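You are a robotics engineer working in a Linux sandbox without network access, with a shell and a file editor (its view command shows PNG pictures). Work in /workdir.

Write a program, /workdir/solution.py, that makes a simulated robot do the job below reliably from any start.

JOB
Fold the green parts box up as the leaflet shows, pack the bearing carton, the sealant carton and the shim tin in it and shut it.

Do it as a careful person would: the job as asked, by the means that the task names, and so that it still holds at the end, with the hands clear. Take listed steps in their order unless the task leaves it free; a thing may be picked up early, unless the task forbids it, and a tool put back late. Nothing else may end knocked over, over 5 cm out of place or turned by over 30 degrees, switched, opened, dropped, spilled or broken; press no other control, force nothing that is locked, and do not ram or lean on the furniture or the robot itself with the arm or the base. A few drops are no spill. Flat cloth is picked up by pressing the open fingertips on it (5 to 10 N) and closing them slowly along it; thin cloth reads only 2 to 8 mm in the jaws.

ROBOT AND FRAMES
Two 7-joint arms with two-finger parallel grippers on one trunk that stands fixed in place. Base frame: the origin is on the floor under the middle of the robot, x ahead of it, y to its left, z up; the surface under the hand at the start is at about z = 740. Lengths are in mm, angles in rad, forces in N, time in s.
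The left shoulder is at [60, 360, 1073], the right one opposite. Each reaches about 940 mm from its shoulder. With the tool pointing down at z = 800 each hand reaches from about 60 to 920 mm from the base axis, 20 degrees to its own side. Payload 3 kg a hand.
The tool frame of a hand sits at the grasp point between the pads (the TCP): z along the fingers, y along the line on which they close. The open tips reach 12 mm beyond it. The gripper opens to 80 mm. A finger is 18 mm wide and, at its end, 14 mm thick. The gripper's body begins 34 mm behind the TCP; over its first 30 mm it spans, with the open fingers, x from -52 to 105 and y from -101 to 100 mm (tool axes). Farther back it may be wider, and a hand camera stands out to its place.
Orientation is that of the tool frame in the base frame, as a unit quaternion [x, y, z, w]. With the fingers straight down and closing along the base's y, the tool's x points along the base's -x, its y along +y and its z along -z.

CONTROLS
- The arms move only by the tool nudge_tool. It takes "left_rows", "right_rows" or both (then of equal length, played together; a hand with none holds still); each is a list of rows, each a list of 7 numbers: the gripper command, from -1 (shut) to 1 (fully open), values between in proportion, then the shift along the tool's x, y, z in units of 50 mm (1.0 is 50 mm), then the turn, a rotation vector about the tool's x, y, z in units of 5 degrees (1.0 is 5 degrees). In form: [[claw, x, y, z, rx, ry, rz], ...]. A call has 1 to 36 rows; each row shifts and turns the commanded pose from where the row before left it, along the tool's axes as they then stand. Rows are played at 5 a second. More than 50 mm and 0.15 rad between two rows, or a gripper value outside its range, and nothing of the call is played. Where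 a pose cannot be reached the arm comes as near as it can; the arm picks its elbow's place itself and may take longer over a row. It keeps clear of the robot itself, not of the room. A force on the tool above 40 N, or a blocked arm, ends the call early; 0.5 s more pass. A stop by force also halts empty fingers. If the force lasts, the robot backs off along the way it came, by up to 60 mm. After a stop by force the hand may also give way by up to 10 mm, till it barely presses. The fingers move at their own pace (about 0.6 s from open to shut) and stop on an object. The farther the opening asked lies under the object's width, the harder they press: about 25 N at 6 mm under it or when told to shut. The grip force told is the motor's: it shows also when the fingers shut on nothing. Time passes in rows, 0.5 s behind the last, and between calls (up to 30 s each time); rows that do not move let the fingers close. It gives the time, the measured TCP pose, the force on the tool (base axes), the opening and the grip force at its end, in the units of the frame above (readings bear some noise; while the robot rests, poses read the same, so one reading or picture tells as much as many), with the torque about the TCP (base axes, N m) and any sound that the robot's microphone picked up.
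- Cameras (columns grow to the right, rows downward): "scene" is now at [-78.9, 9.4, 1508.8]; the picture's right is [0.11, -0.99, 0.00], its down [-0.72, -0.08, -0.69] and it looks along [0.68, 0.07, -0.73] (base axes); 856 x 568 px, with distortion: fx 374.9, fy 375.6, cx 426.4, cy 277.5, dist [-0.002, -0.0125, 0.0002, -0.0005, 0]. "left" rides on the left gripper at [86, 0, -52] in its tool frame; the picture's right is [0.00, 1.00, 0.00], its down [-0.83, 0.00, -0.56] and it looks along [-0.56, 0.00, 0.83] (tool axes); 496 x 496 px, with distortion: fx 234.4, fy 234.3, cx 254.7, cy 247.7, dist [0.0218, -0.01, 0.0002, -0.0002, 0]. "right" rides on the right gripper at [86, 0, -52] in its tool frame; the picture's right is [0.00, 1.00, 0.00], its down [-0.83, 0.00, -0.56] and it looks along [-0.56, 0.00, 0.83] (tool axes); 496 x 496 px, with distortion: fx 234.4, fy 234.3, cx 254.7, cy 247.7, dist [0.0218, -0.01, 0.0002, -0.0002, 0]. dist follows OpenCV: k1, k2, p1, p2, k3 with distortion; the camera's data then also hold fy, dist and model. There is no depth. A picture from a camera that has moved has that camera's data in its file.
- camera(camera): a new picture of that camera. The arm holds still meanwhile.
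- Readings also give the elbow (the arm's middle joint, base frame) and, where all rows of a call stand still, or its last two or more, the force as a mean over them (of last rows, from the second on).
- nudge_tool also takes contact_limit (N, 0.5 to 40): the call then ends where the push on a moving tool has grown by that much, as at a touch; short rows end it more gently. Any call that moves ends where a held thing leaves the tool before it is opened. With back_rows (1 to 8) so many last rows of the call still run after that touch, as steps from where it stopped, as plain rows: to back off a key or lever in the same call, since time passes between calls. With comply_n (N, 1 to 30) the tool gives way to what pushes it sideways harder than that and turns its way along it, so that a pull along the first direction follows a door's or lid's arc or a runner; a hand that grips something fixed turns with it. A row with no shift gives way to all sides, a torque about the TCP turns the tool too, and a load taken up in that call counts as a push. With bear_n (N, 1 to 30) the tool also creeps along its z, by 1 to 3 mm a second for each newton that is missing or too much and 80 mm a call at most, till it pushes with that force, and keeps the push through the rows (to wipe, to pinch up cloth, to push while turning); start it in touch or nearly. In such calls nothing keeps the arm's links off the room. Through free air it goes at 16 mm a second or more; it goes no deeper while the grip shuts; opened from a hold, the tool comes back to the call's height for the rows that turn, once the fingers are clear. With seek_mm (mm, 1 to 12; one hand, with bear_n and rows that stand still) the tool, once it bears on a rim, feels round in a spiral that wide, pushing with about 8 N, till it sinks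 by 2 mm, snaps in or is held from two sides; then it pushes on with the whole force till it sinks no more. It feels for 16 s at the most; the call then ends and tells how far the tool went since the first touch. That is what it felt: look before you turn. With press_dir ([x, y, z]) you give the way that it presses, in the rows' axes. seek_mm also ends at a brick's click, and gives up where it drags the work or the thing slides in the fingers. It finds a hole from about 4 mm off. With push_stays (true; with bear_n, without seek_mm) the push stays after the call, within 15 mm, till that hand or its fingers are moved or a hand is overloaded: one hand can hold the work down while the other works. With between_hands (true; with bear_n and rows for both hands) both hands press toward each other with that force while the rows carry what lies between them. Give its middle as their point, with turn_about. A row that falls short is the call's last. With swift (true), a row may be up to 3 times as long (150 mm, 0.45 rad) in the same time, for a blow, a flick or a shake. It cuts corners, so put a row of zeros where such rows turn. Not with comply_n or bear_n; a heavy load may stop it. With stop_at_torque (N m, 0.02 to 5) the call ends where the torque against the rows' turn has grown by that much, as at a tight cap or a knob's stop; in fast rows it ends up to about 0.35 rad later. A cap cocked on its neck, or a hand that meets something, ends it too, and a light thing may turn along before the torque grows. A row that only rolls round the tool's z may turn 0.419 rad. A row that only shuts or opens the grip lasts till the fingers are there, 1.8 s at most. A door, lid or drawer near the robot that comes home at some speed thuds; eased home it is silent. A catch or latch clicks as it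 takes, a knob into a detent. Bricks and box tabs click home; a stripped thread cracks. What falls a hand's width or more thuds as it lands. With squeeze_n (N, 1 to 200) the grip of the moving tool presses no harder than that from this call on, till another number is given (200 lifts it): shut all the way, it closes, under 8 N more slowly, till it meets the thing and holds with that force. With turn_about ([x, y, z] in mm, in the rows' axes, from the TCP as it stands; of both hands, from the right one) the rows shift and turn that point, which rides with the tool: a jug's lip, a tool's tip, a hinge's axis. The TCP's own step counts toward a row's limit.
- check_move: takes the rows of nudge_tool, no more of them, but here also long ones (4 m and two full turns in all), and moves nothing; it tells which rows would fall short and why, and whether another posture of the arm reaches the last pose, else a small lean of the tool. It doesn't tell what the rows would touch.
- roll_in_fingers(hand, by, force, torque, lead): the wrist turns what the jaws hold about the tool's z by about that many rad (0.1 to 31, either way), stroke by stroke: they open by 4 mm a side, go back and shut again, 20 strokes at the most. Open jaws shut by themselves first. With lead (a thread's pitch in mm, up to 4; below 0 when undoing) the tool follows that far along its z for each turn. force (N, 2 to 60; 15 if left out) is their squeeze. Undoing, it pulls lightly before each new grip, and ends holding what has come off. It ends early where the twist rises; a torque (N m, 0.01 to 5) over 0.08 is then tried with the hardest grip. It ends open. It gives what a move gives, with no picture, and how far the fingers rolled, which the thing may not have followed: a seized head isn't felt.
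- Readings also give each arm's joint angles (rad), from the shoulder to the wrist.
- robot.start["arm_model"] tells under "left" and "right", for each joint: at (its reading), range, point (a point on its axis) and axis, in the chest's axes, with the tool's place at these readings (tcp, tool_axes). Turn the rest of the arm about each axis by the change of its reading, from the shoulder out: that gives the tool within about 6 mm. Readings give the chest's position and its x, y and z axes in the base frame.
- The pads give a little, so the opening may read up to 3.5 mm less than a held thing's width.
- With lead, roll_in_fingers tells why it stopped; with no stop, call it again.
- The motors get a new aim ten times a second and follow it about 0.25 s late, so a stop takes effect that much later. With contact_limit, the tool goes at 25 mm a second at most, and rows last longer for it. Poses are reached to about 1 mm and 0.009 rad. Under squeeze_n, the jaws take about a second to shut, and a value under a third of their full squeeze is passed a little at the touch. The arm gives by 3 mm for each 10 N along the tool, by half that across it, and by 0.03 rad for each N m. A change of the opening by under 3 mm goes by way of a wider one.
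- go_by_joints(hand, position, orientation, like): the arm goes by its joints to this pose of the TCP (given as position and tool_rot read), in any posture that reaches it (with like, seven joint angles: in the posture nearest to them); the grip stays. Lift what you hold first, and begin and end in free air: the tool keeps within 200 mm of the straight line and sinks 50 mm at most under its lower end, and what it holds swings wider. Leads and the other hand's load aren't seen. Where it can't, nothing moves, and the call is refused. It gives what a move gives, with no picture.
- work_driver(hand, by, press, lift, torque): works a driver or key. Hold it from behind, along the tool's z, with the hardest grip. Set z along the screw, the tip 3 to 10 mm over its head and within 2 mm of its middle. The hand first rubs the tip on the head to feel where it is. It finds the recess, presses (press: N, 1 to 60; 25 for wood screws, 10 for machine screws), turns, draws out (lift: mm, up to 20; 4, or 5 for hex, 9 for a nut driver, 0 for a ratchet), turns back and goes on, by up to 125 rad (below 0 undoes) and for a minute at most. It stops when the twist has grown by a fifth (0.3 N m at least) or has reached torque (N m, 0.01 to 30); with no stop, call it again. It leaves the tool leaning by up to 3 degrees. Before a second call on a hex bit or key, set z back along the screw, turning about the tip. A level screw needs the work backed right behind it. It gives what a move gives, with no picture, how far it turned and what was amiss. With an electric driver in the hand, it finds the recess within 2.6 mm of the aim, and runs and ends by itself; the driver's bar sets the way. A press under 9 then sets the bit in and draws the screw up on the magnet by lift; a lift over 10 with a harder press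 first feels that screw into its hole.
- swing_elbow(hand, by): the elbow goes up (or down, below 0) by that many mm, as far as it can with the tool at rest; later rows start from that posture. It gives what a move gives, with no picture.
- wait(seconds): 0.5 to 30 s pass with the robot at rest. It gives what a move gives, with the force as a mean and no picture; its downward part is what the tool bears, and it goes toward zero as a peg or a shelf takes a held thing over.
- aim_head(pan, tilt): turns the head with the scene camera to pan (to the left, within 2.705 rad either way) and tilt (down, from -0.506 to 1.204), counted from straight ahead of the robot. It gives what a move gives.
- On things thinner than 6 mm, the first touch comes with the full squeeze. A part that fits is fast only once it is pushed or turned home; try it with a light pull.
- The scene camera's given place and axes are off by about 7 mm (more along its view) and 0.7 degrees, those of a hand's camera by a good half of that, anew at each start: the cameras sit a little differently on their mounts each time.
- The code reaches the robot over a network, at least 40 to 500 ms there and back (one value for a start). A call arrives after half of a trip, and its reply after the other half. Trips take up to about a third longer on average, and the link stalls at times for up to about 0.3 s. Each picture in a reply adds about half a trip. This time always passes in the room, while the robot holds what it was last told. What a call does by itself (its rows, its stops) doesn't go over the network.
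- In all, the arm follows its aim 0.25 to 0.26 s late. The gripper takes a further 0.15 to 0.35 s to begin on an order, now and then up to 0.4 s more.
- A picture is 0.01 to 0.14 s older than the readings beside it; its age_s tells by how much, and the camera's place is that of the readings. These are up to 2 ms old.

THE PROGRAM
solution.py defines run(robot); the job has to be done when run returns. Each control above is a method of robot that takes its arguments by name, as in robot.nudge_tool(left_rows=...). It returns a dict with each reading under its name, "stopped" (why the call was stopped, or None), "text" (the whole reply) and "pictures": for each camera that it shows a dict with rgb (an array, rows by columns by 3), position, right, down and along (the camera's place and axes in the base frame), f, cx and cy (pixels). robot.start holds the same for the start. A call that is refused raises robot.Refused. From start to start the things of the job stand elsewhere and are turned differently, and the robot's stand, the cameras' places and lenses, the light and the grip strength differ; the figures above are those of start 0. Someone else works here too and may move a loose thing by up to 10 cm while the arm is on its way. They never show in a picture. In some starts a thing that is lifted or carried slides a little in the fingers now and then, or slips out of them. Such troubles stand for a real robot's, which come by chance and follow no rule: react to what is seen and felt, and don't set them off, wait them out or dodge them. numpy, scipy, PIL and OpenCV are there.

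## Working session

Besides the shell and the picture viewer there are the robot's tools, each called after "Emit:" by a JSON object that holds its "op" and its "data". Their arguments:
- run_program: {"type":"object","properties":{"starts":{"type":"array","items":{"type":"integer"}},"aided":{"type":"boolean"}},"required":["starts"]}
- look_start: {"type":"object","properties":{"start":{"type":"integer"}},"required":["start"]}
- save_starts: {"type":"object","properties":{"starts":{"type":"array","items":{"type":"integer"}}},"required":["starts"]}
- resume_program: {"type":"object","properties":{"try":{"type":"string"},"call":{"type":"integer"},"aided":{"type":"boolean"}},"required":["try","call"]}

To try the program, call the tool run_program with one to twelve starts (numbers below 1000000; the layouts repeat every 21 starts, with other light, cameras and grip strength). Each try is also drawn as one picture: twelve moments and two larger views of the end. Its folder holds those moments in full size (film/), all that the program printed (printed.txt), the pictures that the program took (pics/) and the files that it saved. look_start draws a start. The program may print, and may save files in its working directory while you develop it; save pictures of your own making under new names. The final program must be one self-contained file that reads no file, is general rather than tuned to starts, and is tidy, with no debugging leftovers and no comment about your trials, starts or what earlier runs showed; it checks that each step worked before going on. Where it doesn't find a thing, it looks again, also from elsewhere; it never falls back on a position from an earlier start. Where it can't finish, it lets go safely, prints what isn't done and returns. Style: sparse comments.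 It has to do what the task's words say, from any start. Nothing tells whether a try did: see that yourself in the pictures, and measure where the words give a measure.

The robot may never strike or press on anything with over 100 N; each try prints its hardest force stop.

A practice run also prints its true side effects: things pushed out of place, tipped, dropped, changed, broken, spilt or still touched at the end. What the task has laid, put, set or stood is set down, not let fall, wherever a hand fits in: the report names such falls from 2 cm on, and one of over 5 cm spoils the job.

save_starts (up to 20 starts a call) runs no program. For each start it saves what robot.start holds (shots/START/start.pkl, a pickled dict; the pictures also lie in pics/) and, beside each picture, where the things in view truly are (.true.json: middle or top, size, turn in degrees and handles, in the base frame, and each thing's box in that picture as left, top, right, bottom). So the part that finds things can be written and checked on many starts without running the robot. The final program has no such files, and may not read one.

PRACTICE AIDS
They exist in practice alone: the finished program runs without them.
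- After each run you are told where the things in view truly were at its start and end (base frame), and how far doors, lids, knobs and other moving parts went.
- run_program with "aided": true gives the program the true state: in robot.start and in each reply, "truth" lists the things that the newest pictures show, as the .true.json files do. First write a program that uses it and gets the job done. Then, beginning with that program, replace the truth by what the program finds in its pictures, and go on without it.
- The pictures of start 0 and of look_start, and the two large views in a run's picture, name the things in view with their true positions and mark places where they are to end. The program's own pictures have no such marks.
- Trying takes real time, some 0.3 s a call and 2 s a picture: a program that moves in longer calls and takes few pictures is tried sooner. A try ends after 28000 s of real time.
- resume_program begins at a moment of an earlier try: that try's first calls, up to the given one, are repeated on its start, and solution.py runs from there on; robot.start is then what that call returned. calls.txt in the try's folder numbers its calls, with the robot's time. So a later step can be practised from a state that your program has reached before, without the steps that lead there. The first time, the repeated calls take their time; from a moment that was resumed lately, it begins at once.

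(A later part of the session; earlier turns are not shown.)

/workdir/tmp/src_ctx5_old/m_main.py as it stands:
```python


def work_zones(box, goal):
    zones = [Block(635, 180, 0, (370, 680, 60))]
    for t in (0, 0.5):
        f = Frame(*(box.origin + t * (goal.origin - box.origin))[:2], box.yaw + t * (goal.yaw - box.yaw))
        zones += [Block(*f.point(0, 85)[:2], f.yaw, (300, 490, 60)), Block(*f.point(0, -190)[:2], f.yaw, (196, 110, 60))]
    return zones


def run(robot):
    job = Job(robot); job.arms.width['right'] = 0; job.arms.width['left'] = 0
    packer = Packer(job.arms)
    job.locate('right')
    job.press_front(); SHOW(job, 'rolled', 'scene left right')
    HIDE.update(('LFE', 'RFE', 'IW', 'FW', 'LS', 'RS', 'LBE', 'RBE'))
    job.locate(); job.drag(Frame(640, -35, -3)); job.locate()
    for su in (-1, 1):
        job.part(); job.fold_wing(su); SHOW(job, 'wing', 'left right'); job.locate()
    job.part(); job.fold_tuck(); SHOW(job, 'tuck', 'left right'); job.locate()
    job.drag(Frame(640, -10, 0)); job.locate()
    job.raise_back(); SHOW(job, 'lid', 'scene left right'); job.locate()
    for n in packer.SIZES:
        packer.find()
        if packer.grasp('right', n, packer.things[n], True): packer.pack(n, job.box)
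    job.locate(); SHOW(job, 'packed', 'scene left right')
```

```bash
cd /workdir && cat src/c_fold.py
```

```text
FINGER = np.array([(x, y * max(14, 14 - (z + 7) * 2 / 3), z) for x in (-9, 9) for y in (-1, 1) for z in np.arange(TIP, -26, -2)])
BLANK_PLACE = Frame(640, 130, -2)
TRAY_PLACE = Frame(640, -35, -3)


class Pusher:
    """Poses of the shut fingers at a crease: r is measured outward from it, z up from the table."""

    def __init__(self, origin, out, along, R, drift=0):
        self.origin, self.out, self.along, self.R, self.drift = origin, out, along, R, drift

    def pose(self, r, z, roll=15, skew=0, corner=1):
        Q = turn(np.cross(UP, self.along), roll) * turn(np.cross(self.along, self.out), skew)
        side = corner * 14 * self.along
        return self.origin + r * self.out + z * UP + side - Q.apply(side - 9 * self.out - TIP * UP), Q * self.R, 0

    def on_flap(self, length, angle):
        r = length - 10
        if angle < 75:
            p, R, _ = self.pose(length * cosd(angle) - 2, length * sind(angle) - 12)
        else:
            p, R, _ = self.pose(r * cosd(angle), 1.5 + r * sind(angle) - 1.5 * cosd(angle))
        return p + np.interp(angle, [55, 90], [0, self.drift]) * self.along, R, 0


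def arc(start, end, step=7):
    return np.linspace(start, end, int(abs(end - start) / step) + 2)[1:]


def between(a, b, t):
    return Frame(*(a.origin + t * (b.origin - a.origin))[:2], a.yaw + t * (b.yaw - a.yaw))


class Folder:
    """Sees and folds the box."""

    def __init__(self, arms, eyes):
        self.arms, self.eyes = arms, eyes
        self.fit = BoxFinder()

    @property
    def box(self):
        return Frame(*self.fit.state[:3])

    def find_blank(self):
        """Find the flat blank, and calibrate both hand cameras on it from three sides. Returns those views."""
        arms, eyes, fit = self.arms, self.eyes, self.fit
        for attempt in range(3):
            if attempt:
                arms.fly({h: (vec(500, s * (200 + 120 * attempt), 1040), attitude(0), 80) for h, s in zip(HANDS, (1, -1))})
            for mount in eyes.mounts.values():
                mount[:] = 0
            views = eyes.views('scene', *HANDS)
            fit.state[:3] = 700, 200, 0
            fit.search(views, 260 + 60 * attempt, 20, 42 + 24 * attempt, 6)
            fit.search(views, 18, 6, 6, 2)
            lid, front = np.minimum(self.box.point(-20, 240), (660, 560, TABLE)), np.minimum(self.box.point(-20, -150), (660, 80, TABLE))
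            views = []
            for yaw, height in ((0, 230), (80, 160), (150, 200)):
                arms.fly({'left': (lid + height * UP, attitude(-yaw), 80), 'right': (front + height * UP, attitude(yaw), 80)}, slack=40)
                views += eyes.views(*HANDS)
            fit.search(views, 18, 6, 6, 2)
            if fit.refine(views, (16, 11, 7, 5, 4, 3), [eyes.mounts[h] for h in HANDS]) > 0.7:
                return views
        raise Trouble('the flat box was not found')

    def look(self, *creases):
        """Measure the box's place and angles; the named creases may have turned far."""
        fit, tall = self.fit, self.fit['back'] > 0.5 or 'back' in creases
        known = fit.state.copy()
        for attempt in range(3):
            fit.state = known.copy()
            spots = [('left', (-140, 200, 290), 0), ('right', (-140, -110, 290), 0)] if tall else [('left', (0, 235, 220), -90), ('right', (0, -110, 220), 90)]
            for hand, (u, v, z), yaw in spots[::-1] if self.box.local(self.arms.aim['right'][0])[1] > 50 else spots:
                p = drawn_in(hand, self.box.point(u + 20 * attempt, v, z + 35 * attempt))
                with suppress(Miss):
                    self.arms.fly({hand: (p, self.box.tool(yaw), 80)}, z - 30, 40)
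            views = self.eyes.views(*HANDS)
            if attempt:
                fit.search(views + self.eyes.views('scene'), 140, 14, 30, 5)
            if self.measure(views, creases) > 0.6:
                return
        raise Trouble('the box is no longer seen as it should be')

    def measure(self, views, creases):
        fit = self.fit
        for _ in range(2):
            fit.search(views, 24, 6, 10, 2)
            fit.refine(views, (7, 4))
            for name in creases:
                if name == 'inner':
                    fit.swing(views, ('front', 'top', 'inner'), [(90, 90, 90), *product(range(5, 75, 5), (15, 45), (10, 40, 70))])
                else:
                    fit.swing(views, [name], np.arange(-20 if name[0] == 'ear' else 0, 125, 3 if name in ('back', 'lid', 'front') else 5))
            quality = fit.refine(views, (5, 3, 3))
            if quality > 0.8:
                break
        return quality

    def back_off(self):
        arms = self.arms
        for hand in HANDS:
            if arms.width[hand] < 1.5 < arms.opening(hand):
                arms.grip(hand, 40)
            arms.shift(hand, max(TABLE + 130 - arms.aim[hand][0][2], 20) * UP, free=True)

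    def achieve(self, what, done, act, *creases, tries=4):
        """Act and look, till it is done."""
        for _ in range(tries):
            if done():
                return
            try:
                act()
            except Miss:
                self.back_off()
            self.look(*creases)
        if not done():
            raise Trouble(what + ' did not work')

    def near(self, place, distance, spin):
        return np.linalg.norm(self.box.origin - place.origin) < distance and abs(self.box.yaw - place.yaw) < spin

    def hold(self, hand, u, v, R, force=28, draw=0.1):
        """Pin the card to the table with the fingertips."""
        arms, drop = self.arms, tip_drop(R)
        arms.fly({hand: (self.box.point(u, v, drop + 12), R, 0)})
        p = self.box.point(u, v, drop + 1.5)
        arms.go(hand, p, R, step=4.5)
        # The arm gives outward under load; drawing it in cancels that.
        path = [(p + draw * force * inward(hand, p) * min(i / 4, 1), R) for i in range(9)]
        arms.play({hand: path}, press=-UP, bear_n=force, push_stays=True)
        if arms.force(hand)[2] < force / 2:
            raise Miss

    def let_go(self, hand):
        p, R = self.arms.aim[hand]
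        self.arms.play({hand: [(p + 15 * UP, R), (p + 95 * UP, R)]}, free=True)

    def prise(self, hand, pusher, length, height, force):
        """Lift a flat flap by its edge: one corner of the fingertip starts it, the other steps under."""
        arms = self.arms
        arms.fly({hand: pusher.pose(length + 7, 8, 0, 5, -1)})
        arms.play({hand: [pusher.pose(length + 6, 2, 0, 5, -1)]}, step=3, free=True)
        arms.play({hand: [pusher.pose(length + 5, 0, 0, 5, -1), pusher.pose(length, 0, 0, 5, -1)]}, step=2.5)

        def reach(z):
            return np.sqrt(length ** 2 - z ** 2)
        path = [pusher.pose(length, 0, 0, 5, -1)] * 6
        path += [pusher.pose(reach(z), z, np.degrees(np.arcsin(z / 28)), 5, -1) for z in np.linspace(0, 7.2, 7)[1:]]
        path += [pusher.pose(reach(7.2), 7.2, 15, skew, -1) for skew in (2.5, 0)]
        path += [pusher.pose(reach(7.2), 0, 15, skew) for skew in (-2.5, -5)]
        path += [pusher.pose(reach(z), z - 7.2, 15, -5) for z in np.linspace(9, height, 16)]
        self.bear_along(hand, pusher, path, force)

    def heave(self, hand, pusher, length, start, end, force, under=1.5):
        """Take a flap that stands a little off the table further up, with the finger well under its edge."""
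        arms = self.arms
        clear = (arms.aim[hand][0] - pusher.pose(length + 4, 0)[0]) @ pusher.out
        arms.play({hand: [(arms.aim[hand][0] - min(clear, 0) * pusher.out, arms.aim[hand][1])]}, step=8, free=True)
        arms.play({hand: [pusher.pose(length + 4, under + 4), pusher.pose(length + 2, under)]}, step=8, free=True)
        path = [pusher.pose(length * cosd(a), under + length * (sind(a) - sind(start))) for a in np.linspace(start, end, 20)]
        arms.play({hand: path[:1]}, step=2)
        self.bear_along(hand, pusher, path[:1] * 6 + path[1:], force)

    def bear_along(self, hand, pusher, path, force):
        self.arms.play({hand: path}, press=-pusher.out, bear_n=force)
        if (path[-1][0] - self.arms.pose(hand)[0]) @ pusher.out > 32:
            raise Miss

    def lift_flap(self, hand, pusher, length, angle):
        """Bring a flap up to about 55 degrees, or the finger to one that stands so already."""
        if angle < 9:
            self.prise(hand, pusher, length, 0.66 * length, 8.5)
        else:
            self.arms.fly({hand: pusher.pose(length + 6, 20)})
        if angle < 42:
            self.heave(hand, pusher, length, max(angle - 3, 14), 55, 6.8)

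    def fold_flap(self, hand, pusher, length, angle, top):
        """Card springs back to about 0.6 of its bend, so the flap is held well past upright for a while."""
        arms = self.arms
        self.lift_flap(hand, pusher, length, angle)
        arms.play({hand: [pusher.on_flap(length, a) for a in arc(56, top)]}, step=12)
        arms.wait(7)
        arms.play({hand: [pusher.on_flap(length, a) for a in arc(top, 75, 10)] + [pusher.on_flap(length, 50)]})
        arms.shift(hand, 55 * UP, free=True)

    def carry(self):
        """Take the blank by its two ends and slide it to where both hands reach all of it."""
        arms, box, goal = self.arms, self.box, BLANK_PLACE

        def ends(box, gap, z):
            goals = {}
            for hand, u, v, yaw in (('left', 40, 386 + gap, -90), ('right', -40, -219 - gap, 90)):
                R = box.tool(yaw, -15)
                goals[hand] = (box.point(u, v, z + tip_drop(R)), R, 0)
            return goals
        arms.fly(ends(box, 9, 10))
        arms.play({h: [g] for h, g in ends(box, 9, 2).items()}, step=4, free=True)
        arms.play({h: [ends(box, 7, 0.2)[h], ends(box, -2.5, 0.2)[h]] for h in HANDS}, step=3)
        n = int(np.linalg.norm(goal.origin - box.origin) / 12 + abs(goal.yaw - box.yaw) / 2) + 2
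        arms.must({h: [ends(between(box, goal, t), -2.5, 0.2)[h] for t in np.linspace(0, 1, n)[1:]] for h in HANDS})
        arms.play({h: [ends(goal, 5, 0.5)[h]] for h in HANDS}, step=3)
        self.fit.state[:3] = *goal.origin[:2], goal.yaw
        arms.play({h: [ends(goal, 8, 95)[h]] for h in HANDS}, free=True)

    def place_blank(self):
        self.achieve('sliding the blank into reach', lambda: self.near(BLANK_PLACE, 25, 9), self.carry)

    def fold_side(self, su):
        self.place_blank()
        box, fit = self.box, self.fit
        hand, other = HANDS if su > 0 else HANDS[::-1]
        R = box.tool(-180 if su > 0 else 0)
        self.arms.fly({hand: (box.point(su * 160, su * 60, 110), R, 0)})
        if su > 0:
            self.hold(other, -30, -48, box.tool(0, 0, -20))
        else:
            self.hold(other, 30, 42, box.tool(-180, 14, 17), draw=0.16)
        self.fold_flap(hand, Pusher(box.point(su * 91.5, su * 25), box.way(su, 0), box.way(0, su), R, 20), 53, fit['side', su], 163)
        fit['side', su], fit['ear', su, 1], fit['ear', su, -1] = 87, -14, -14
        self.let_go(other)

    def fold_ear(self, hand, su, sv, top):
        box, arms = self.box, self.arms
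        R = box.tool(0, 0, sv * 20)
        hull = (box.R.inv() * R).apply(FINGER)

        def at(angle, height, spare=0):
            finger = hull[hull[:, 2] + tip_drop(R) + min(height, 18) < 54]
            swing = turn(UP, su * sv * angle)
            out = swing.apply([su, 0, 0])
            p = vec(su * 91.5, sv * 93, height + tip_drop(R)) + 42 * swing.apply([0, sv, 0])
            return box.point(*(p + (1.5 + spare - (finger @ out).min()) * out)), R, 0
        arms.fly({hand: at(-15, 14, 22)})
        arms.play({hand: [at(a, np.interp(a, [20, 100], [14, 18])) for a in arc(-15, top, 10)]}, contact_limit=10)
        arms.wait(4)
        path = [at(a, np.interp(a, [110, top], [14, 18])) for a in arc(top, 60, 10)]
        if sv < 0:
            # Bending the ear draws the side wall outward, so that is nudged upright again.
            path += [(box.point(su * u, v, 18 + tip_drop(R)), R) for u, v in ((114, -122), (114, -76), (103, -76), (99, -76), (99, -76), (110, -76))]
        arms.play({hand: path + [(path[-1][0] + 75 * UP, R)]}, step=14, free=True)
        self.fit['ear', su, sv] = 84

    def fold_ears(self, sv):
        self.place_blank()
        box = self.box
        hand, other = HANDS if sv > 0 else HANDS[::-1]
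        self.arms.fly({hand: (box.point(0, sv * 150, 120), box.tool(0, 0, sv * 20), 0)})
        self.hold(other, 0, -180 if sv > 0 else 135, box.tool(sv * 90, 0, -sv * 10), 24)
        for su in (1, -1):
            if self.fit['ear', su, sv] < 72:
                self.fold_ear(hand, su, sv, 146)
        self.let_go(other)

    def raise_front(self):
        box, arms, fit = self.box, self.arms, self.fit
        arms.fly({'right': (box.point(0, -230, 110), box.tool(90), 0)})
        self.hold('left', 0, 50, box.tool(0), 22)
        pusher = Pusher(box.point(0, -96.5), box.way(0, -1), box.way(-1, 0), box.tool(90))
        if fit['front'] < 9:
            self.prise('right', pusher, 111, 72, 4)
        self.heave('right', pusher, 111, 13, 55, 3.5, 6)
        arms.play({'right': [pusher.pose(110 * cosd(a) - 1.5, 110 * sind(a) - 20) for a in arc(56, 102, 5)]})
        arms.play({'right': [pusher.pose(110 * cosd(a), 110 * sind(a) - 20) for a in arc(100, 45, 8)] + [pusher.pose(105, 100)]})
        fit['front'], fit['top'], fit['inner'] = 40, 17, 6
        self.let_go('left')

    def roll_front(self):
        """One finger rolls the inner wall over the ears; then the jaws close both walls and the palm presses the tabs home."""
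        box, arms, fit = self.box, self.arms, self.fit

        def at(s, z, w=64):
            """The inner finger's pad stands s inside the front crease, its tip z over the table."""
            return box.point(0, -96.5 + s - w / 2, z + TIP), box.tool(0), w
        if fit['front'] < 80:
            arms.clicks = 0
            arms.fly({'right': at(-110, 100)})
            self.hold('left', 0, 125, box.tool(-90, 0, 12), 24)
            path = [at(-105, 60)] + [at(108 * cosd(180 - a) - 16, 108 * sind(a) - 14) for a in arc(50, 90, 8)]
            path += [at(4 + 42 * cosd(a) - 14, 57 + 42 * sind(a)) for a in arc(80, 35, 10)]
            arms.must({'right': path}, step=12)
            arms.must({'right': [at(33, 72), at(39, 64), at(42, 56), at(43, 48), at(42, 40), at(38, 31), at(35, 27)]}, step=8)
            self.let_go('left')
        else:
            arms.fly({'right': at(35, 27)})
        for w, z in ((44, 24), (28, 22), (14, 18)):
            arms.play({'right': [at(3.5 + w / 2, z, w)] * 2})
            arms.grip('right', w)
        for z, squeeze in ((17, 8), (19, 16), (22, 200)):
            arms.go('right', at(3.5, z, 0)[0])
            if arms.grip('right', 0, squeeze) < 11:
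                break
        arms.grip('right', 0, 8)
        arms.go('right', at(3.5, 9, 0)[0], step=3)
        for force in (20, 30, 34, 35.5, 35.5, 35.5):
            arms.lean_on('right', force)
            arms.wait(0.5 if force < 32 else 3)
            if arms.clicks >= 2 and (force > 35 or arms.pose('right')[0][2] < TABLE + 22.6):
                break
        fit['front'], fit['top'], fit['inner'] = 90, 90, 90
        for su in (-1, 1):
            fit['side', su], fit['ear', su, -1] = 89.5, 90
        arms.go('right', at(3.5, 14, 0)[0], step=4)
        self.release_front(60)

    def release_front(self, width):
        self.arms.grip('right', width)
        self.arms.shift('right', 90 * UP, free=True)

    def drag(self):
        """Pull the tray by its front wall till the lid lies in reach of both hands."""
        box, arms, goal = self.box, self.arms, TRAY_PLACE
        arms.fly({'right': (box.point(0, -93, 75 + TIP), box.tool(0), 36)})
        arms.must({'right': [(box.point(0, -93, 22 + TIP), box.tool(0))]}, step=12, contact_limit=12)
        if not 6 < arms.grip('right', 0) < 13:
            raise Miss
        arms.must({'right': [(goal.point(0, -93, 22 + TIP), goal.tool(0))]}, step=15)
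        self.fit.state[:3] = *goal.origin[:2], goal.yaw
        self.release_front(44)

    def place_tray(self, distance=18):
        self.achieve('pulling the tray into reach', lambda: self.near(TRAY_PLACE, distance, 5.5), self.drag)

    def fold_wing(self, su):
        self.place_tray()
        box, angle = self.box, self.fit['wing', su]
        R = box.tool(-180 if su > 0 else 0)
        self.arms.fly({'left': (box.point(su * 160, 330, 110), R, 0)})
        if su > 0:
            self.hold('right', -45, 235, box.tool(0, -10, -20))
        else:
            self.hold('right', 30, 232, box.tool(180, 0, -22))
        self.fold_flap('left', Pusher(box.point(su * 87.4, 275), box.way(su, 0), box.way(0, 1), R, 10), 44, angle, 158 if angle < 70 else 163)
        self.fit['wing', su] = 90
        self.let_go('right')

    def fold_tuck(self):
        """The flap is bent no further than needed: its spring is what holds the lid shut."""
        self.place_tray()
        box, arms = self.box, self.arms
        arms.fly({'left': (box.point(0, 400, 110), box.tool(-90), 0)})
        self.hold('right', 0, 200, box.tool(0, 0, -20))
        pusher = Pusher(box.point(0, 332.5), box.way(0, 1), box.way(1, 0), box.tool(-90))
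        self.lift_flap('left', pusher, 44.5, self.fit['flap'])
        R = box.tool(-90, 0, 12)

        def at(a):
            return box.point(0, 332.5 + 34 * cosd(a) + 1.5 * sind(a), 1.5 + 34 * sind(a)) - R.apply([-9, 0, TIP]), R, 0
        arms.play({'left': [pusher.on_flap(44.5, 68)] + [at(a) for a in arc(72, 112)]}, step=12)
        arms.wait(4)
        arms.play({'left': [at(a) for a in arc(112, 40, 10)]})
        arms.shift('left', 70 * UP, free=True)
        self.fit['flap'] = 65
        self.let_go('right')

    def hold_tray(self):
        """Press the tray down with the right palm across both side walls."""
        arms, R = self.arms, self.box.tool(90, 0, -15)
        p = self.box.point(0, -62, 54.5) - R.apply([20, 0, -34])
        arms.fly({'right': (p + 14 * UP, R, 0)})
        arms.go('right', p + 4 * UP, step=3)
        arms.touch('right', -8 * UP, 2)
        arms.stay('right', 9, press=-UP, bear_n=24, push_stays=True)

    def raise_back(self):
        """Lift the lid by its flap, kept taut so that the back wall's crease gives and not the lid's; then push it upright."""
        box, arms, fit = self.box, self.arms, self.fit
        start, bend = fit['back'], fit['flap'] + 4

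        def pinch(angle, flap, r=30, behind=0):
            span = np.interp(angle, [0, 25, 70], [236, 235.5, 234.5])
            way = vec(0, 96.5, 1.5) + span * vec(0, cosd(angle), sind(angle)) + r * vec(0, cosd(angle + flap), sind(angle + flap))
            R = box.tool(0, 0, 90 - angle - flap)
            return box.point(*way) - R.apply([0, behind, 0]), R

        def prop(angle, lean=None):
            """The farther pad of the open hand stands behind the lid's end."""
            wall, R = min(angle - 9, 90), box.tool(0, 0, np.interp(angle, [62, 100], [0, 15]) if lean is None else lean)
            end = box.point(0, 98 + 53.1 * cosd(wall) + 183 * cosd(angle), 1.5 + 53.1 * sind(wall) + 183 * sind(angle))
            return end - R.apply([0, 38, np.interp(angle, [35, 70], [6, 1])]), R, 76
        arms.fly({'left': (*pinch(start, bend, 75), 32)}, 95 + 4 * start)
        self.hold_tray()
        arms.play({'left': [pinch(start, bend)]}, step=10)
        if not 0.8 < arms.grip('left', 0) < 7:
            raise Miss
        arms.play({'left': [pinch(a, np.interp(a, [0, 56], [bend, 58])) for a in arc(start, 56, 4)]})
        arms.grip('left', 20)
        arms.play({'left': [(*pinch(56, 58, 24, w / 2 - 1.5), w) for w in (34, 48, 62, 76, 76, 76)]})
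        SHOW(self, '  open', 'left')
        arms.play({'left': [prop(60, -20), prop(62)]}, step=8)
        SHOW(self, '  prop', 'left')
        arms.play({'left': [prop(a) for a in arc(62, 104, 4)]}, contact_limit=10)
        arms.wait(8)
        SHOW(self, '  up', 'left')
        arms.play({'left': [prop(a) for a in arc(104, 40, 3)]}, free=True)
        SHOW(self, '  down', 'left')
        p, R = arms.aim['left']
        arms.play({'left': [(p + box.way(0, 25, -8), R), (p + box.way(0, 25, 90), R)]}, step=10, free=True)
        fit['back'], fit['lid'] = 45, 2
        self.let_go('right')

    def fold(self):
        """Steps 2 to 7 of the leaflet."""
        fit = self.fit
        self.place_blank()
        for su in (-1, 1):
            self.achieve('folding a side up', lambda: fit['side', su] > 80, lambda: self.fold_side(su), ('side', su))
        for sv in (1, -1):
            self.achieve('folding the ears in', lambda: min(fit['ear', su, sv] for su in (-1, 1)) >= 72, lambda: self.fold_ears(sv),
                         ('ear', -1, sv), ('ear', 1, sv))
        self.achieve('raising the front wall', lambda: fit['front'] > 28, self.raise_front, 'front')
        self.achieve('locking the front wall', lambda: fit['front'] > 83 and self.arms.clicks >= 2, self.roll_front, 'inner')
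        for su in (-1, 1):
            self.achieve('folding a wing up', lambda: fit['wing', su] > 85, lambda: self.fold_wing(su), ('wing', su))
        self.achieve('folding the flap up', lambda: fit['flap'] > 52, self.fold_tuck, 'flap')
        self.achieve('raising the back wall', lambda: fit['back'] > 27, self.raise_back, 'back', 'lid')

    def lid_pose(self, angle, reach):
        """The open left hand with its nearer finger on the lid, reach from the crease; angle 0 is flat open, 180 shut."""
        wall = min(angle - 6, 90)
        R = self.box.tool(0, 0, np.interp(angle, [45, 90], [35, 25]))
        normal = self.box.way(0, sind(angle), -cosd(angle))
        p = self.box.point(0, 96.5 + 53.1 * cosd(wall) + reach * cosd(angle), 1.5 + 53.1 * sind(wall) + reach * sind(angle))
        p = p + 1.5 * normal - R.apply([0, -54, TIP])
        return p + max(0, -R.apply([0, 14, 0]) @ normal) * normal, R, 80

    def shut_lid(self):
        """The left hand swings the lid over and ends with a finger behind the back wall; the right tucks the flap in."""
        box, arms, fit = self.box, self.arms, self.fit

        def lid(gap):
            return self.lid_pose(180 - gap, min(172, 82.5 / cosd(min(gap, 89))))

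        def flap(gap, angle, r):
            R = box.tool(90, 0, -25)
            hinge = vec(0, 96.5 - 183 * cosd(gap), 54.6 + 183 * sind(gap))
            p = hinge + r * vec(0, -cosd(gap - angle), sind(gap - angle)) + 1.5 * vec(0, sind(gap - angle), cosd(gap - angle))
            return box.point(*p) - R.apply([-9, 0, TIP]), R, 0
        start = max(fit['back'] + fit['lid'] - 12, 25)
        arms.fly({'right': (box.point(0, -185, 110), box.tool(90, 0, -25), 0)})
        arms.fly({'left': self.lid_pose(start, 235)}, 280)
        arms.play({'left': [self.lid_pose(start, 172)] + [lid(gap) for gap in arc(180 - start, 80, 5)]}, step=15)
        SHOW(self, '  80', 'left')
        last = 80
        for gap in (58, 46, 34, 18):
            arms.play({'left': [lid(g) for g in arc(last, gap, 2)]}, contact_limit=8)
            SHOW(self, '  %d' % gap, 'right')
            last = gap
        arms.play({'right': [flap(18, a, 32) for a in arc(35, 104, 6)]}, contact_limit=10)
        SHOW(self, '  flap', 'right')
        gaps = arc(18, 11, 1)
        arms.play({'left': [lid(g) for g in gaps], 'right': [flap(g, 104, np.interp(g, [11, 18], [20, 32])) for g in gaps]})
        SHOW(self, '  in', 'right')
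        arms.shift('right', box.way(0, -25, 30))
        SHOW(self, '  free', 'right')
        arms.play({'left': [lid(g) for g in arc(11, -3, 1)]}, contact_limit=12)
        SHOW(self, '  shut', 'right')
        arms.wait(10)
        arms.shift('left', box.way(0, 20, 80))
        SHOW(self, '  off', 'right')
        fit['back'], fit['lid'], fit['flap'] = 90, 88, 90

    def shut(self):
        self.achieve('shutting the lid', lambda: self.fit['back'] + self.fit['lid'] > 175, self.shut_lid, 'lid', tries=1)
```

```bash
cd /workdir && cat src/d_pack.py src/m_main.py src/z_dbg.py
```

```text
class Block(Frame):
    """An upright block on the table: a thing to pack, or something to keep clear of."""

    def __init__(self, x, y, yaw, size, floor=0):
        super().__init__(x, y, yaw)
        self.size, self.floor = vec(*size), floor

    def gap(self, points):
        out = np.abs(self.local(points) - [0, 0, self.floor + self.size[2] / 2]) - self.size / 2
        return (np.linalg.norm(np.maximum(out, 0), axis=1) + np.minimum(out[:, :2].max(axis=1), 0) * (out[:, 2] < 0)).min()

    def rim(self):
        t = np.linspace(-0.5, 0.5, 9)
        return self.origin + self.R.apply(np.array([(a, b, 0.3) for a in t for b in t if max(abs(a), abs(b)) == 0.5]) * self.size)


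class Disc(Block):
    def gap(self, points):
        p = self.local(points)
        out = np.stack([np.hypot(p[:, 0], p[:, 1]) - self.size[0] / 2, p[:, 2] - self.floor - self.size[2]], axis=1)
        return (np.linalg.norm(np.maximum(out, 0), axis=1) + np.minimum(out.max(axis=1), 0)).min()

    def rim(self):
        return self.origin + np.array([(cosd(a), sind(a), 0.6) for a in range(0, 360, 15)]) * self.size / 2


def thing_at(name, x, y, yaw, floor=0):
    return (Disc if name == 'shim tin' else Block)(x, y, yaw, THINGS[name][0], floor)


@cache
def hand_hull(width):
    fingers = [(x, s * (width / 2 + y), z) for x in (-9, 9) for s in (-1, 1) for y, z in ((0, TIP), (14, TIP), (14, -7), (26, -25))]
    body = [(x, y, -34) for x in (-20, 20) for y in np.linspace(-102, 102, 9)]
    mounts = [(x, y, -46) for x in (-55, -35, 50, 72, 105) for y in (-15, 15)]
    wrist = [(r * cosd(a), r * sind(a), z) for r, z in ((50, -100), (60, -150)) for a in range(0, 360, 30)]
    return np.array(fingers + body + mounts + wrist, float)


def in_reach(hand, p, R, spare=4):
    """Whether the arm is long enough for this pose and the wrist has the travel for it."""
    axis = R.apply(UP)
    d = np.append(SHOULDER[hand], 1073) - (p - 207 * axis)
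    along = d @ axis
    yaw, lean = yaw_and_lean(hand, R)
    roll = wrap(yaw - np.degrees(np.arctan2(-d[1], -d[0])) - (45 if hand == 'right' else -45))
    cramped = np.linalg.norm(lean) > 23 and np.linalg.norm(p[:2] - SHOULDER[hand]) < 690
    return np.hypot(along, np.linalg.norm(d - along * axis) - 88) < 719 - spare and abs(roll) < 154 and not cramped


class Packer:
    """Finds and moves the three things."""
    BERTHS = {'sealant carton': (40, 0), 'bearing carton': (-29, 30), 'shim tin': (-29, -36)}
    STANDS = {'sealant carton': (612, -234, 90), 'bearing carton': (696, -246, 0), 'shim tin': (792, -246, 0)}
    TIP_HEIGHT = 8

    def __init__(self, arms, eyes, room):
        self.arms, self.eyes, self.room = arms, eyes, room
        self.things, self.fixed, self.tray, self.held = {}, [], None, None

    def in_tray(self, p):
        return self.tray is not None and np.abs(self.tray.local(p)[:2]).max() < 88

    def sight(self, view, name, least=0.72):
        likeness, x, y, yaw = find_thing(view, name)
        floor = 3 * self.in_tray(vec(x, y, TABLE))
        if floor:
            likeness, x, y, yaw = find_thing(view, name, floor)
        if likeness > least:
            self.things[name] = thing_at(name, x, y, yaw, floor)
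        return likeness > least

    def find(self, names, tray_first=False):
        """Look for these things, from one place after another."""
        missing = list(names)
        spots = [(640, -140, 1000), (750, -140, 1000), (560, -260, 1020)]
        if self.tray:
            spots.insert(0 if tray_first else 1, self.tray.point(15, -60, 230))
        else:
            spots.insert(2, (700, 20, 1000))
        for spot in spots:
            self.arms.fly({'right': (vec(*spot), attitude(0), 80)}, 180, 40)
            view, = self.eyes.views('right')
            missing = [name for name in missing if not self.sight(view, name)]
            if not missing:
                return
        view, = self.eyes.views('scene')
        for name in missing:
            if not self.sight(view, name, 0.5):
                raise Trouble(f'the {name} was not found')

    def clear_of(self, name, hull, gap=4):
        cell = np.clip((hull[:, :2] - BENCH[0, 0, :2]) / 4, 0, vec(*self.room.shape) - 1).astype(int)
        return self.room[cell[:, 0], cell[:, 1]].min() > 16 and all(t.gap(hull) > gap for t in self.others(name))

    def others(self, name):
        return [t for n, t in self.things.items() if n != name] + self.fixed

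    def grasp(self, hand, name, thing, upright=False):
        """The best grasp (position, orientation, opening), or None. Far things are taken with the hand leant back."""
        length, width, _ = thing.size
        step = 15 if name == 'shim tin' else 90 if length == width else 180
        slack = 6 if name == 'shim tin' else length / 2 - 14
        home = inward(hand, thing.origin)[:2]
        options = []
        for yaw, twist in product(thing.yaw + np.arange(0, 360, step), (0, -10, 10, -18, 18) if step == 90 and not upright else (0,)):
            yaw += twist
            x, y = vec(cosd(yaw), sind(yaw)), vec(-sind(yaw), cosd(yaw))
            x, y = x * np.sign(x @ home), y * np.sign(y @ home)
            for lean, side, off in [(0, 0, 0)] if upright else product((0, 10, 20, 28, 35, 40, 45, 48), (0, 5, 9), (0, slack / 2, slack)):
                for spare in (24,) if twist else (24, 12):
                    cost = lean + 4 * (side + abs(twist)) + off / 3 + (24 - spare) * 2 + abs(wrap(yaw - YAW_MID[hand])) / 30
                    options.append((cost, yaw, lean * x + side * y, np.append(off * x, 0), width + spare))
        for _, yaw, lean, off, opening in sorted(options, key=lambda o: o[0]):
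            R = attitude(yaw, lean)
            p = thing.origin + off + UP * (thing.floor + (4 + tip_drop(R, opening) if lean.any() else TIP + self.TIP_HEIGHT))
            if in_reach(hand, p, R):
                hull = p + R.apply(hand_hull(opening))
                if hull[:, 2].min() > TABLE + 3.5 and self.clear_of(name, hull, 3):
                    return p, R, opening

    def holds(self, hand, name):
        return THINGS[name][0][1] - 13 < self.arms.opening(hand) < THINGS[name][0][1] + 4

    def take(self, hand, name, upright=False):
        """Take the thing after a close look at it; the grasp, or None if it has moved or slipped."""
        arms = self.arms
        for attempt in range(2):
            thought = self.things[name]
            grasp = self.grasp(hand, name, thought, upright)
            if not grasp:
                return None
            arms.fly({hand: (grasp[0] + 65 * UP, grasp[1], 80)})
            if not self.sight(self.eyes.views(hand)[0], name, 0.6):
                return None
            if np.linalg.norm(self.things[name].origin - thought.origin) < 15:
                break
        else:
            return None
        grasp = self.grasp(hand, name, self.things[name], upright)
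        if not grasp:
            return None
        p, R, opening = grasp
        arms.fly({hand: (p + (65 if self.in_tray(p) else 24) * UP, R, opening)}, 70)
        if arms.go(hand, p, step=4, contact_limit=6):
            arms.grip(hand, 0)
            if self.holds(hand, name):
                self.held = hand, name
                return grasp
        self.release(hand, opening)

    def release(self, hand, opening):
        self.held = None
        self.arms.grip(hand, opening)
        self.arms.shift(hand, 75 * UP, free=True)

    def bring(self, hand, name, path):
        """Carry the held thing along the path and set it down at its end; False if it was lost on the way."""
        arms, (p, R) = self.arms, path[-1]
        for goal in path[:-1] + [(p + 14 * UP, R)]:
            for _ in range(2):
                if arms.play({hand: [goal]}, step=20, free=True) or not self.holds(hand, name):
                    break
            if not self.holds(hand, name):
                self.release(hand, 70)
                return False
        arms.touch(hand, -17 * UP, 2.5)
        self.release(hand, THINGS[name][0][1] + 9)
        return True

    def stand(self, hand, name, grasp, zones):
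        """Where to put a thing out of the way, or at least nearer to the right hand: the hand's pose there, or None."""
        thing, others = self.things[name], self.others(name)
        x0, y0, yaw0 = self.STANDS[name]
        span = 180 if name == 'sealant carton' else 90
        spins = {0} if name == 'shim tin' else {wrap(yaw0 - thing.yaw, 0, span), wrap(yaw0 + 90 - thing.yaw, 0, span), 0}
        options = sorted(product(range(612, 850, 12), range(-270, 100, 12), spins),
                         key=lambda o: np.hypot(o[0] - x0, o[1] - y0) + abs(wrap(thing.yaw + o[2] - yaw0, 0, span)) / 2)
        for parked, room in ((True, 30), (True, 16), (False, 25)):
            for x, y, spin in options:
                to = thing_at(name, x, y, thing.yaw + spin)
                rim = to.rim()
                if rim[:, 0].min() < 590 or rim[:, 1].min() < -296 or any(t.gap(rim) < room for t in others):
                    continue
                if any(z.gap(rim) < 8 for z in zones) if parked else self.grasp('right', name, thing, True):
                    continue
                p, R = to.point(*thing.local(grasp[0])), turn(UP, spin) * grasp[1]
                if in_reach(hand, p, R) and self.clear_of(name, p + R.apply(hand_hull(thing.size[1] + 9))) and self.grasp('right', name, to, True):
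                    return p, R

    def move(self, name, zones):
        """One go at putting a thing where the right hand can take it upright and it is out of the zones."""
        for hand in HANDS[::-1]:
            grasp = self.grasp(hand, name, self.things[name])
            if grasp and self.stand(hand, name, grasp, zones):
                if hand == 'left':
                    self.arms.fly({'right': (vec(520, -330, 1000), attitude(0), 80)}, slack=40)
                grasp = self.take(hand, name)
                if grasp:
                    p, R = self.stand(hand, name, grasp, zones) or grasp[:2]
                    self.bring(hand, name, [q[:2] for q in self.arms.flight(hand, p + 30 * UP, R, 0, p[2] - TABLE - TIP + 30)] + [(p, R)])
                if hand == 'left':
                    self.arms.fly({'left': (vec(520, 330, 1000), attitude(0), 80)}, slack=40)
                return True
        return False

    def clear(self, zones):
        """Make room for folding."""
        for _ in range(10):
            self.find(THINGS)
            names = [n for n, t in self.things.items() if min(z.gap(t.rim()) for z in zones) < 0 or not self.grasp('right', n, t, True)]
            if not names:
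                return
            try:
                if not any(self.move(name, zones) for name in names):
                    break
            except Miss:
                self.back_off()
        raise Trouble('there is no room to fold: the ' + names[0] + ' could not be moved')

    def back_off(self):
        if self.held:
            hand, name = self.held
            self.arms.touch(hand, (TABLE + TIP + 3 - self.arms.aim[hand][0][2]) * UP, 2.5)
            self.release(hand, THINGS[name][0][1] + 12)

    def packed(self, name):
        return np.abs(self.tray.local(self.things[name].rim())[:, :2]).max() < 87

    def berth(self, name):
        """The hand's pose for setting the thing down in the tray, at its own place or the nearest free one."""
        u0, v0 = self.BERTHS[name]
        inside = [t for n, t in self.things.items() if n != name and self.in_tray(t.origin)]
        for du, dv in sorted(product(range(-100, 101, 4), repeat=2), key=lambda d: np.hypot(*d)):
            p, R = self.tray.point(u0 + du, v0 + dv, 3 + TIP + self.TIP_HEIGHT), self.tray.tool(90)
            to = thing_at(name, *p[:2], self.tray.yaw + 90, 3)
            hull = p + R.apply(hand_hull(to.size[1] + 9))
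            if np.abs(self.tray.local(to.rim())[:, :2]).max() < 76 and np.abs(self.tray.local(hull[:16])[:, :2]).max() < 89:
                if all(t.gap(np.concatenate([to.rim(), hull[:16]])) > 2 for t in inside):
                    return p, R
        raise Trouble(f'there is no room left for the {name}')

    def put_in(self, name):
        p, R = self.berth(name)
        grasp = self.take('right', name, True)
        if grasp:
            low, high = TABLE + TIP + self.TIP_HEIGHT + 28, TABLE + TIP + self.TIP_HEIGHT + 69
            gate = self.tray.point(self.tray.local(p)[0], -112 - THINGS[name][0][0] / 2)
            path = [(np.append(grasp[0][:2], high), grasp[1])]
            if self.tray.local(grasp[0])[1] < -175 and name != 'sealant carton':
                path = [(np.append(grasp[0][:2], low), grasp[1])]
            path += [(np.append(gate[:2], high), R), (np.append(p[:2], high), R), (p, R)]
            self.bring('right', name, path)

    def pack(self, box):
        self.tray = box
        walls = [(0, -93, 186, 10), (0, 93, 186, 4), (-92, 0, 4, 190), (92, 0, 4, 190)]
        self.fixed = [Block(*box.point(u, v)[:2], box.yaw, (du, dv, 58 if v < 0 else 54)) for u, v, du, dv in walls]
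        self.find(THINGS)
        for name in THINGS:
            for _ in range(6):
                if self.packed(name):
                    break
                try:
                    if self.grasp('right', name, self.things[name], True):
                        self.put_in(name)
                    elif not self.move(name, [Block(*box.origin[:2], box.yaw, (250, 250, 60))]):
                        break
                except Miss:
                    self.back_off()
                self.find([name], tray_first=True)
            if not self.packed(name):
                raise Trouble(f'the {name} could not be packed')


def work_zones(box):
    """What the blank and the hands sweep over while it is slid, folded and pulled."""
    zones = [Block(635, 180, 0, (370, 680, 60))]
    for f in (box, between(box, BLANK_PLACE, 0.5)):
        zones += [Block(*f.point(0, 85)[:2], f.yaw, (300, 490, 60)), Block(*f.point(0, -190)[:2], f.yaw, (196, 110, 60))]
    return zones


def run(robot):
    arms, eyes = Arms(robot), Eyes(robot)
    folder, packer = Folder(arms, eyes), None
    to_do = ['fold the box', 'pack it', 'shut it']
    try:
        views = folder.find_blank()
        packer = Packer(arms, eyes, room_map(views, folder.box))
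        arms.fly({'left': (vec(560, 380, 1000), attitude(0), 80)}, slack=40)
        packer.clear(work_zones(folder.box))
        folder.look()
        folder.fold()
        to_do.pop(0)
        packer.pack(folder.box)
        to_do.pop(0)
        folder.look('back')
        folder.shut()
        print('The box is folded, packed and shut.')
    except (Trouble, Miss, robot.Refused) as trouble:
        if packer:
            packer.back_off()
        folder.back_off()
        print(f"Not done: {', '.join(to_do)} ({str(trouble) or 'a move fell short'}).")


np.set_printoptions(precision=1, suppress=True, linewidth=200)
import json, pickle, traceback
DBG = {'truth': {}, 'n': 0}
ABBR = {'front': 'front wall', 'top': 'wall top', 'inner': 'inner wall', 'back': 'back wall', 'lid': 'lid', 'flap': 'lid flap'}
for _s, _n in ((-1, 'left'), (1, 'right')):
    ABBR.update({('side', _s): _n + ' side', ('wing', _s): _n + ' lid wing', ('ear', _s, 1): _n + ' back ear', ('ear', _s, -1): _n + ' front ear'})
ab = lambda n: ''.join(w[0] for w in n.split()).upper()


def _note(self, r, old=Arms.note):
    old(self, r)
    open('log.txt', 'a').write(json.dumps({k: (v if isinstance(v, (str, float, int, type(None))) else list(v)) for k, v in r.items() if k not in ('pictures', 'truth', 'chest axes')}) + '\n')
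    known = ('stops so far', 't:', 'left_', 'right_', 'chest', 'head', 'left joints', 'right joints')
    for l in r['text'].split('\n'):
        if not l.startswith(known) and 'as much as was asked' not in l and 'held thing' not in l: print('  ! t%.0f' % r['t'], l[:150])
Arms.note = _note


def _views(self, *cams):
    out = []
    for c in cams:
        r = self.robot.camera(camera=c)
        DBG['truth'].update({x['name'].replace('green parts box ', ''): x for x in r.get('truth', [])})
        out.append(View(c, r['pictures'][c], self.mounts[c]))
    DBG['views'] = DBG.get('views', [])[-5:] + out
    return out
Eyes.views = _views


def _refine(self, views, *a, old=BoxFinder.refine, **k):
    before = self.state.copy()
    q = old(self, views, *a, **k)
    DBG['q'] = q; DBG['last'] = views
    return q
BoxFinder.refine = _refine


def REPORT(self, tag, before):
    T, f = DBG['truth'], self.fit
    b = T.get('green parts box')
    DBG['n'] += 1
    pickle.dump(dict(tag=tag, before=before, after=f.state.copy(), truth=dict(T), views=[(v.camera, {**v.picture, 'rgb': cv2.imencode('.png', v.picture['rgb'])[1]}, v.mount.copy()) for v in DBG['last']]), open('look%02d.pkl' % DBG['n'], 'wb'))
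    s = ' '.join(f"{ab(ABBR[n])}={f[n]:.0f}" + (f"/{T[ABBR[n]]['now']:.0f}" if ABBR[n] in T else '') for n in Card.NAMES[1:]
                 if n in tag or (ABBR[n] in T and abs(T[ABBR[n]]['now'] - f[n]) > 4))
    print('t%.0f L%d q%.2f' % (self.arms.reply['t'], DBG['n'], DBG['q']), f.state[:3], 'err', f.state[:3] - [*b['centre'][:2], b['yaw']] if b else '', s)


def _look(self, *creases, old=Folder.look):
    DBG['truth'] = {}; before = self.fit.state.copy()
    try:
        old(self, *creases)
    except Trouble:
        print('  LOOK FAILED')
        if not DBG['truth']: raise
    finally:
        REPORT(self, creases, before)
    T = DBG['truth']; b = T.get('green parts box')
    if b and np.abs(self.fit.state[:3] - [*b['centre'][:2], b['yaw']]).max() > 4:
        print('  FIX pose'); self.fit.state[:3] = *b['centre'][:2], b['yaw']
    for n in Card.NAMES[1:]:
        if ABBR[n] in T and abs(T[ABBR[n]]['now'] - self.fit[n]) > (7 if n in creases else 15):
            print('  FIX', n); self.fit[n] = T[ABBR[n]]['now']
Folder.look = _look


def _find_blank(self, old=Folder.find_blank):
    try:
        return old(self)
    finally:
        REPORT(self, (), self.fit.state.copy()); print('  mounts', *[np.round(m, 2).tolist() for m in list(self.eyes.mounts.values())[:2]])
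Folder.find_blank = _find_blank


def _sight(self, view, name, *a, old=Packer.sight):
    ok = old(self, view, name, *a)
    T = DBG['truth'].get(name)
    if not ok: print('  unseen', name, '%.2f' % find_thing(view, name)[0], T and T['centre'])
    elif T:
        t = self.things[name]; e = np.append(t.origin[:2] - T['centre'][:2], wrap(t.yaw - T['yaw'], 0, 90) * (name != 'shim tin'))
        if np.abs(e).max() > 4: print('  off', name, e)
    return ok
Packer.sight = _sight


def _take(self, hand, name, *a, old=Packer.take):
    g = old(self, hand, name, *a)
    print('t%.0f take' % self.arms.reply['t'], name[:4], hand, g and '%s lean %s' % (g[0], yaw_and_lean(hand, g[1])[1]), '%.1f' % self.arms.opening(hand))
    return g
Packer.take = _take


def _bring(self, hand, name, path, old=Packer.bring):
    ok = old(self, hand, name, path); print('  brought', ok, path[-1][0]); return ok
Packer.bring = _bring


def _bear(self, hand, pusher, path, force, old=Folder.bear_along):
    try:
        old(self, hand, pusher, path, force)
    finally:
        pass
Folder.bear_along = _bear


def _miss(self, *a):
    print('  MISS', [(f.name, f.lineno) for f in traceback.extract_stack()[-5:-1]])
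Miss.__init__ = _miss


def _lean(self, hand, force, old=Arms.lean_on):
    old(self, hand, force); print('  lean %.0f z%.1f w%.1f' % (self.force(hand)[2], self.pose(hand)[0][2], self.opening(hand)), self.clicks, end='')
Arms.lean_on = _lean


def SHOW(job, tag='', cams='scene'):
    DBG['truth'] = {}
    job.eyes.views(*cams.split()); T = DBG['truth']
    b = T.get('green parts box', {})
    print(tag, FORCE(job, 'left'), FORCE(job, 'right'), *[int(x) for x in b.get('centre', [])], b.get('yaw'), b.get('tilt') or '', ' '.join(f"{ab(n)}={t['now']:.1f}" for n, t in T.items() if ab(n) in ('BW', 'L', 'LF', 'LLW', 'RLW')))


def FORCE(job, h):
    return job.box.R.inv().apply(job.arms.force(h))
```

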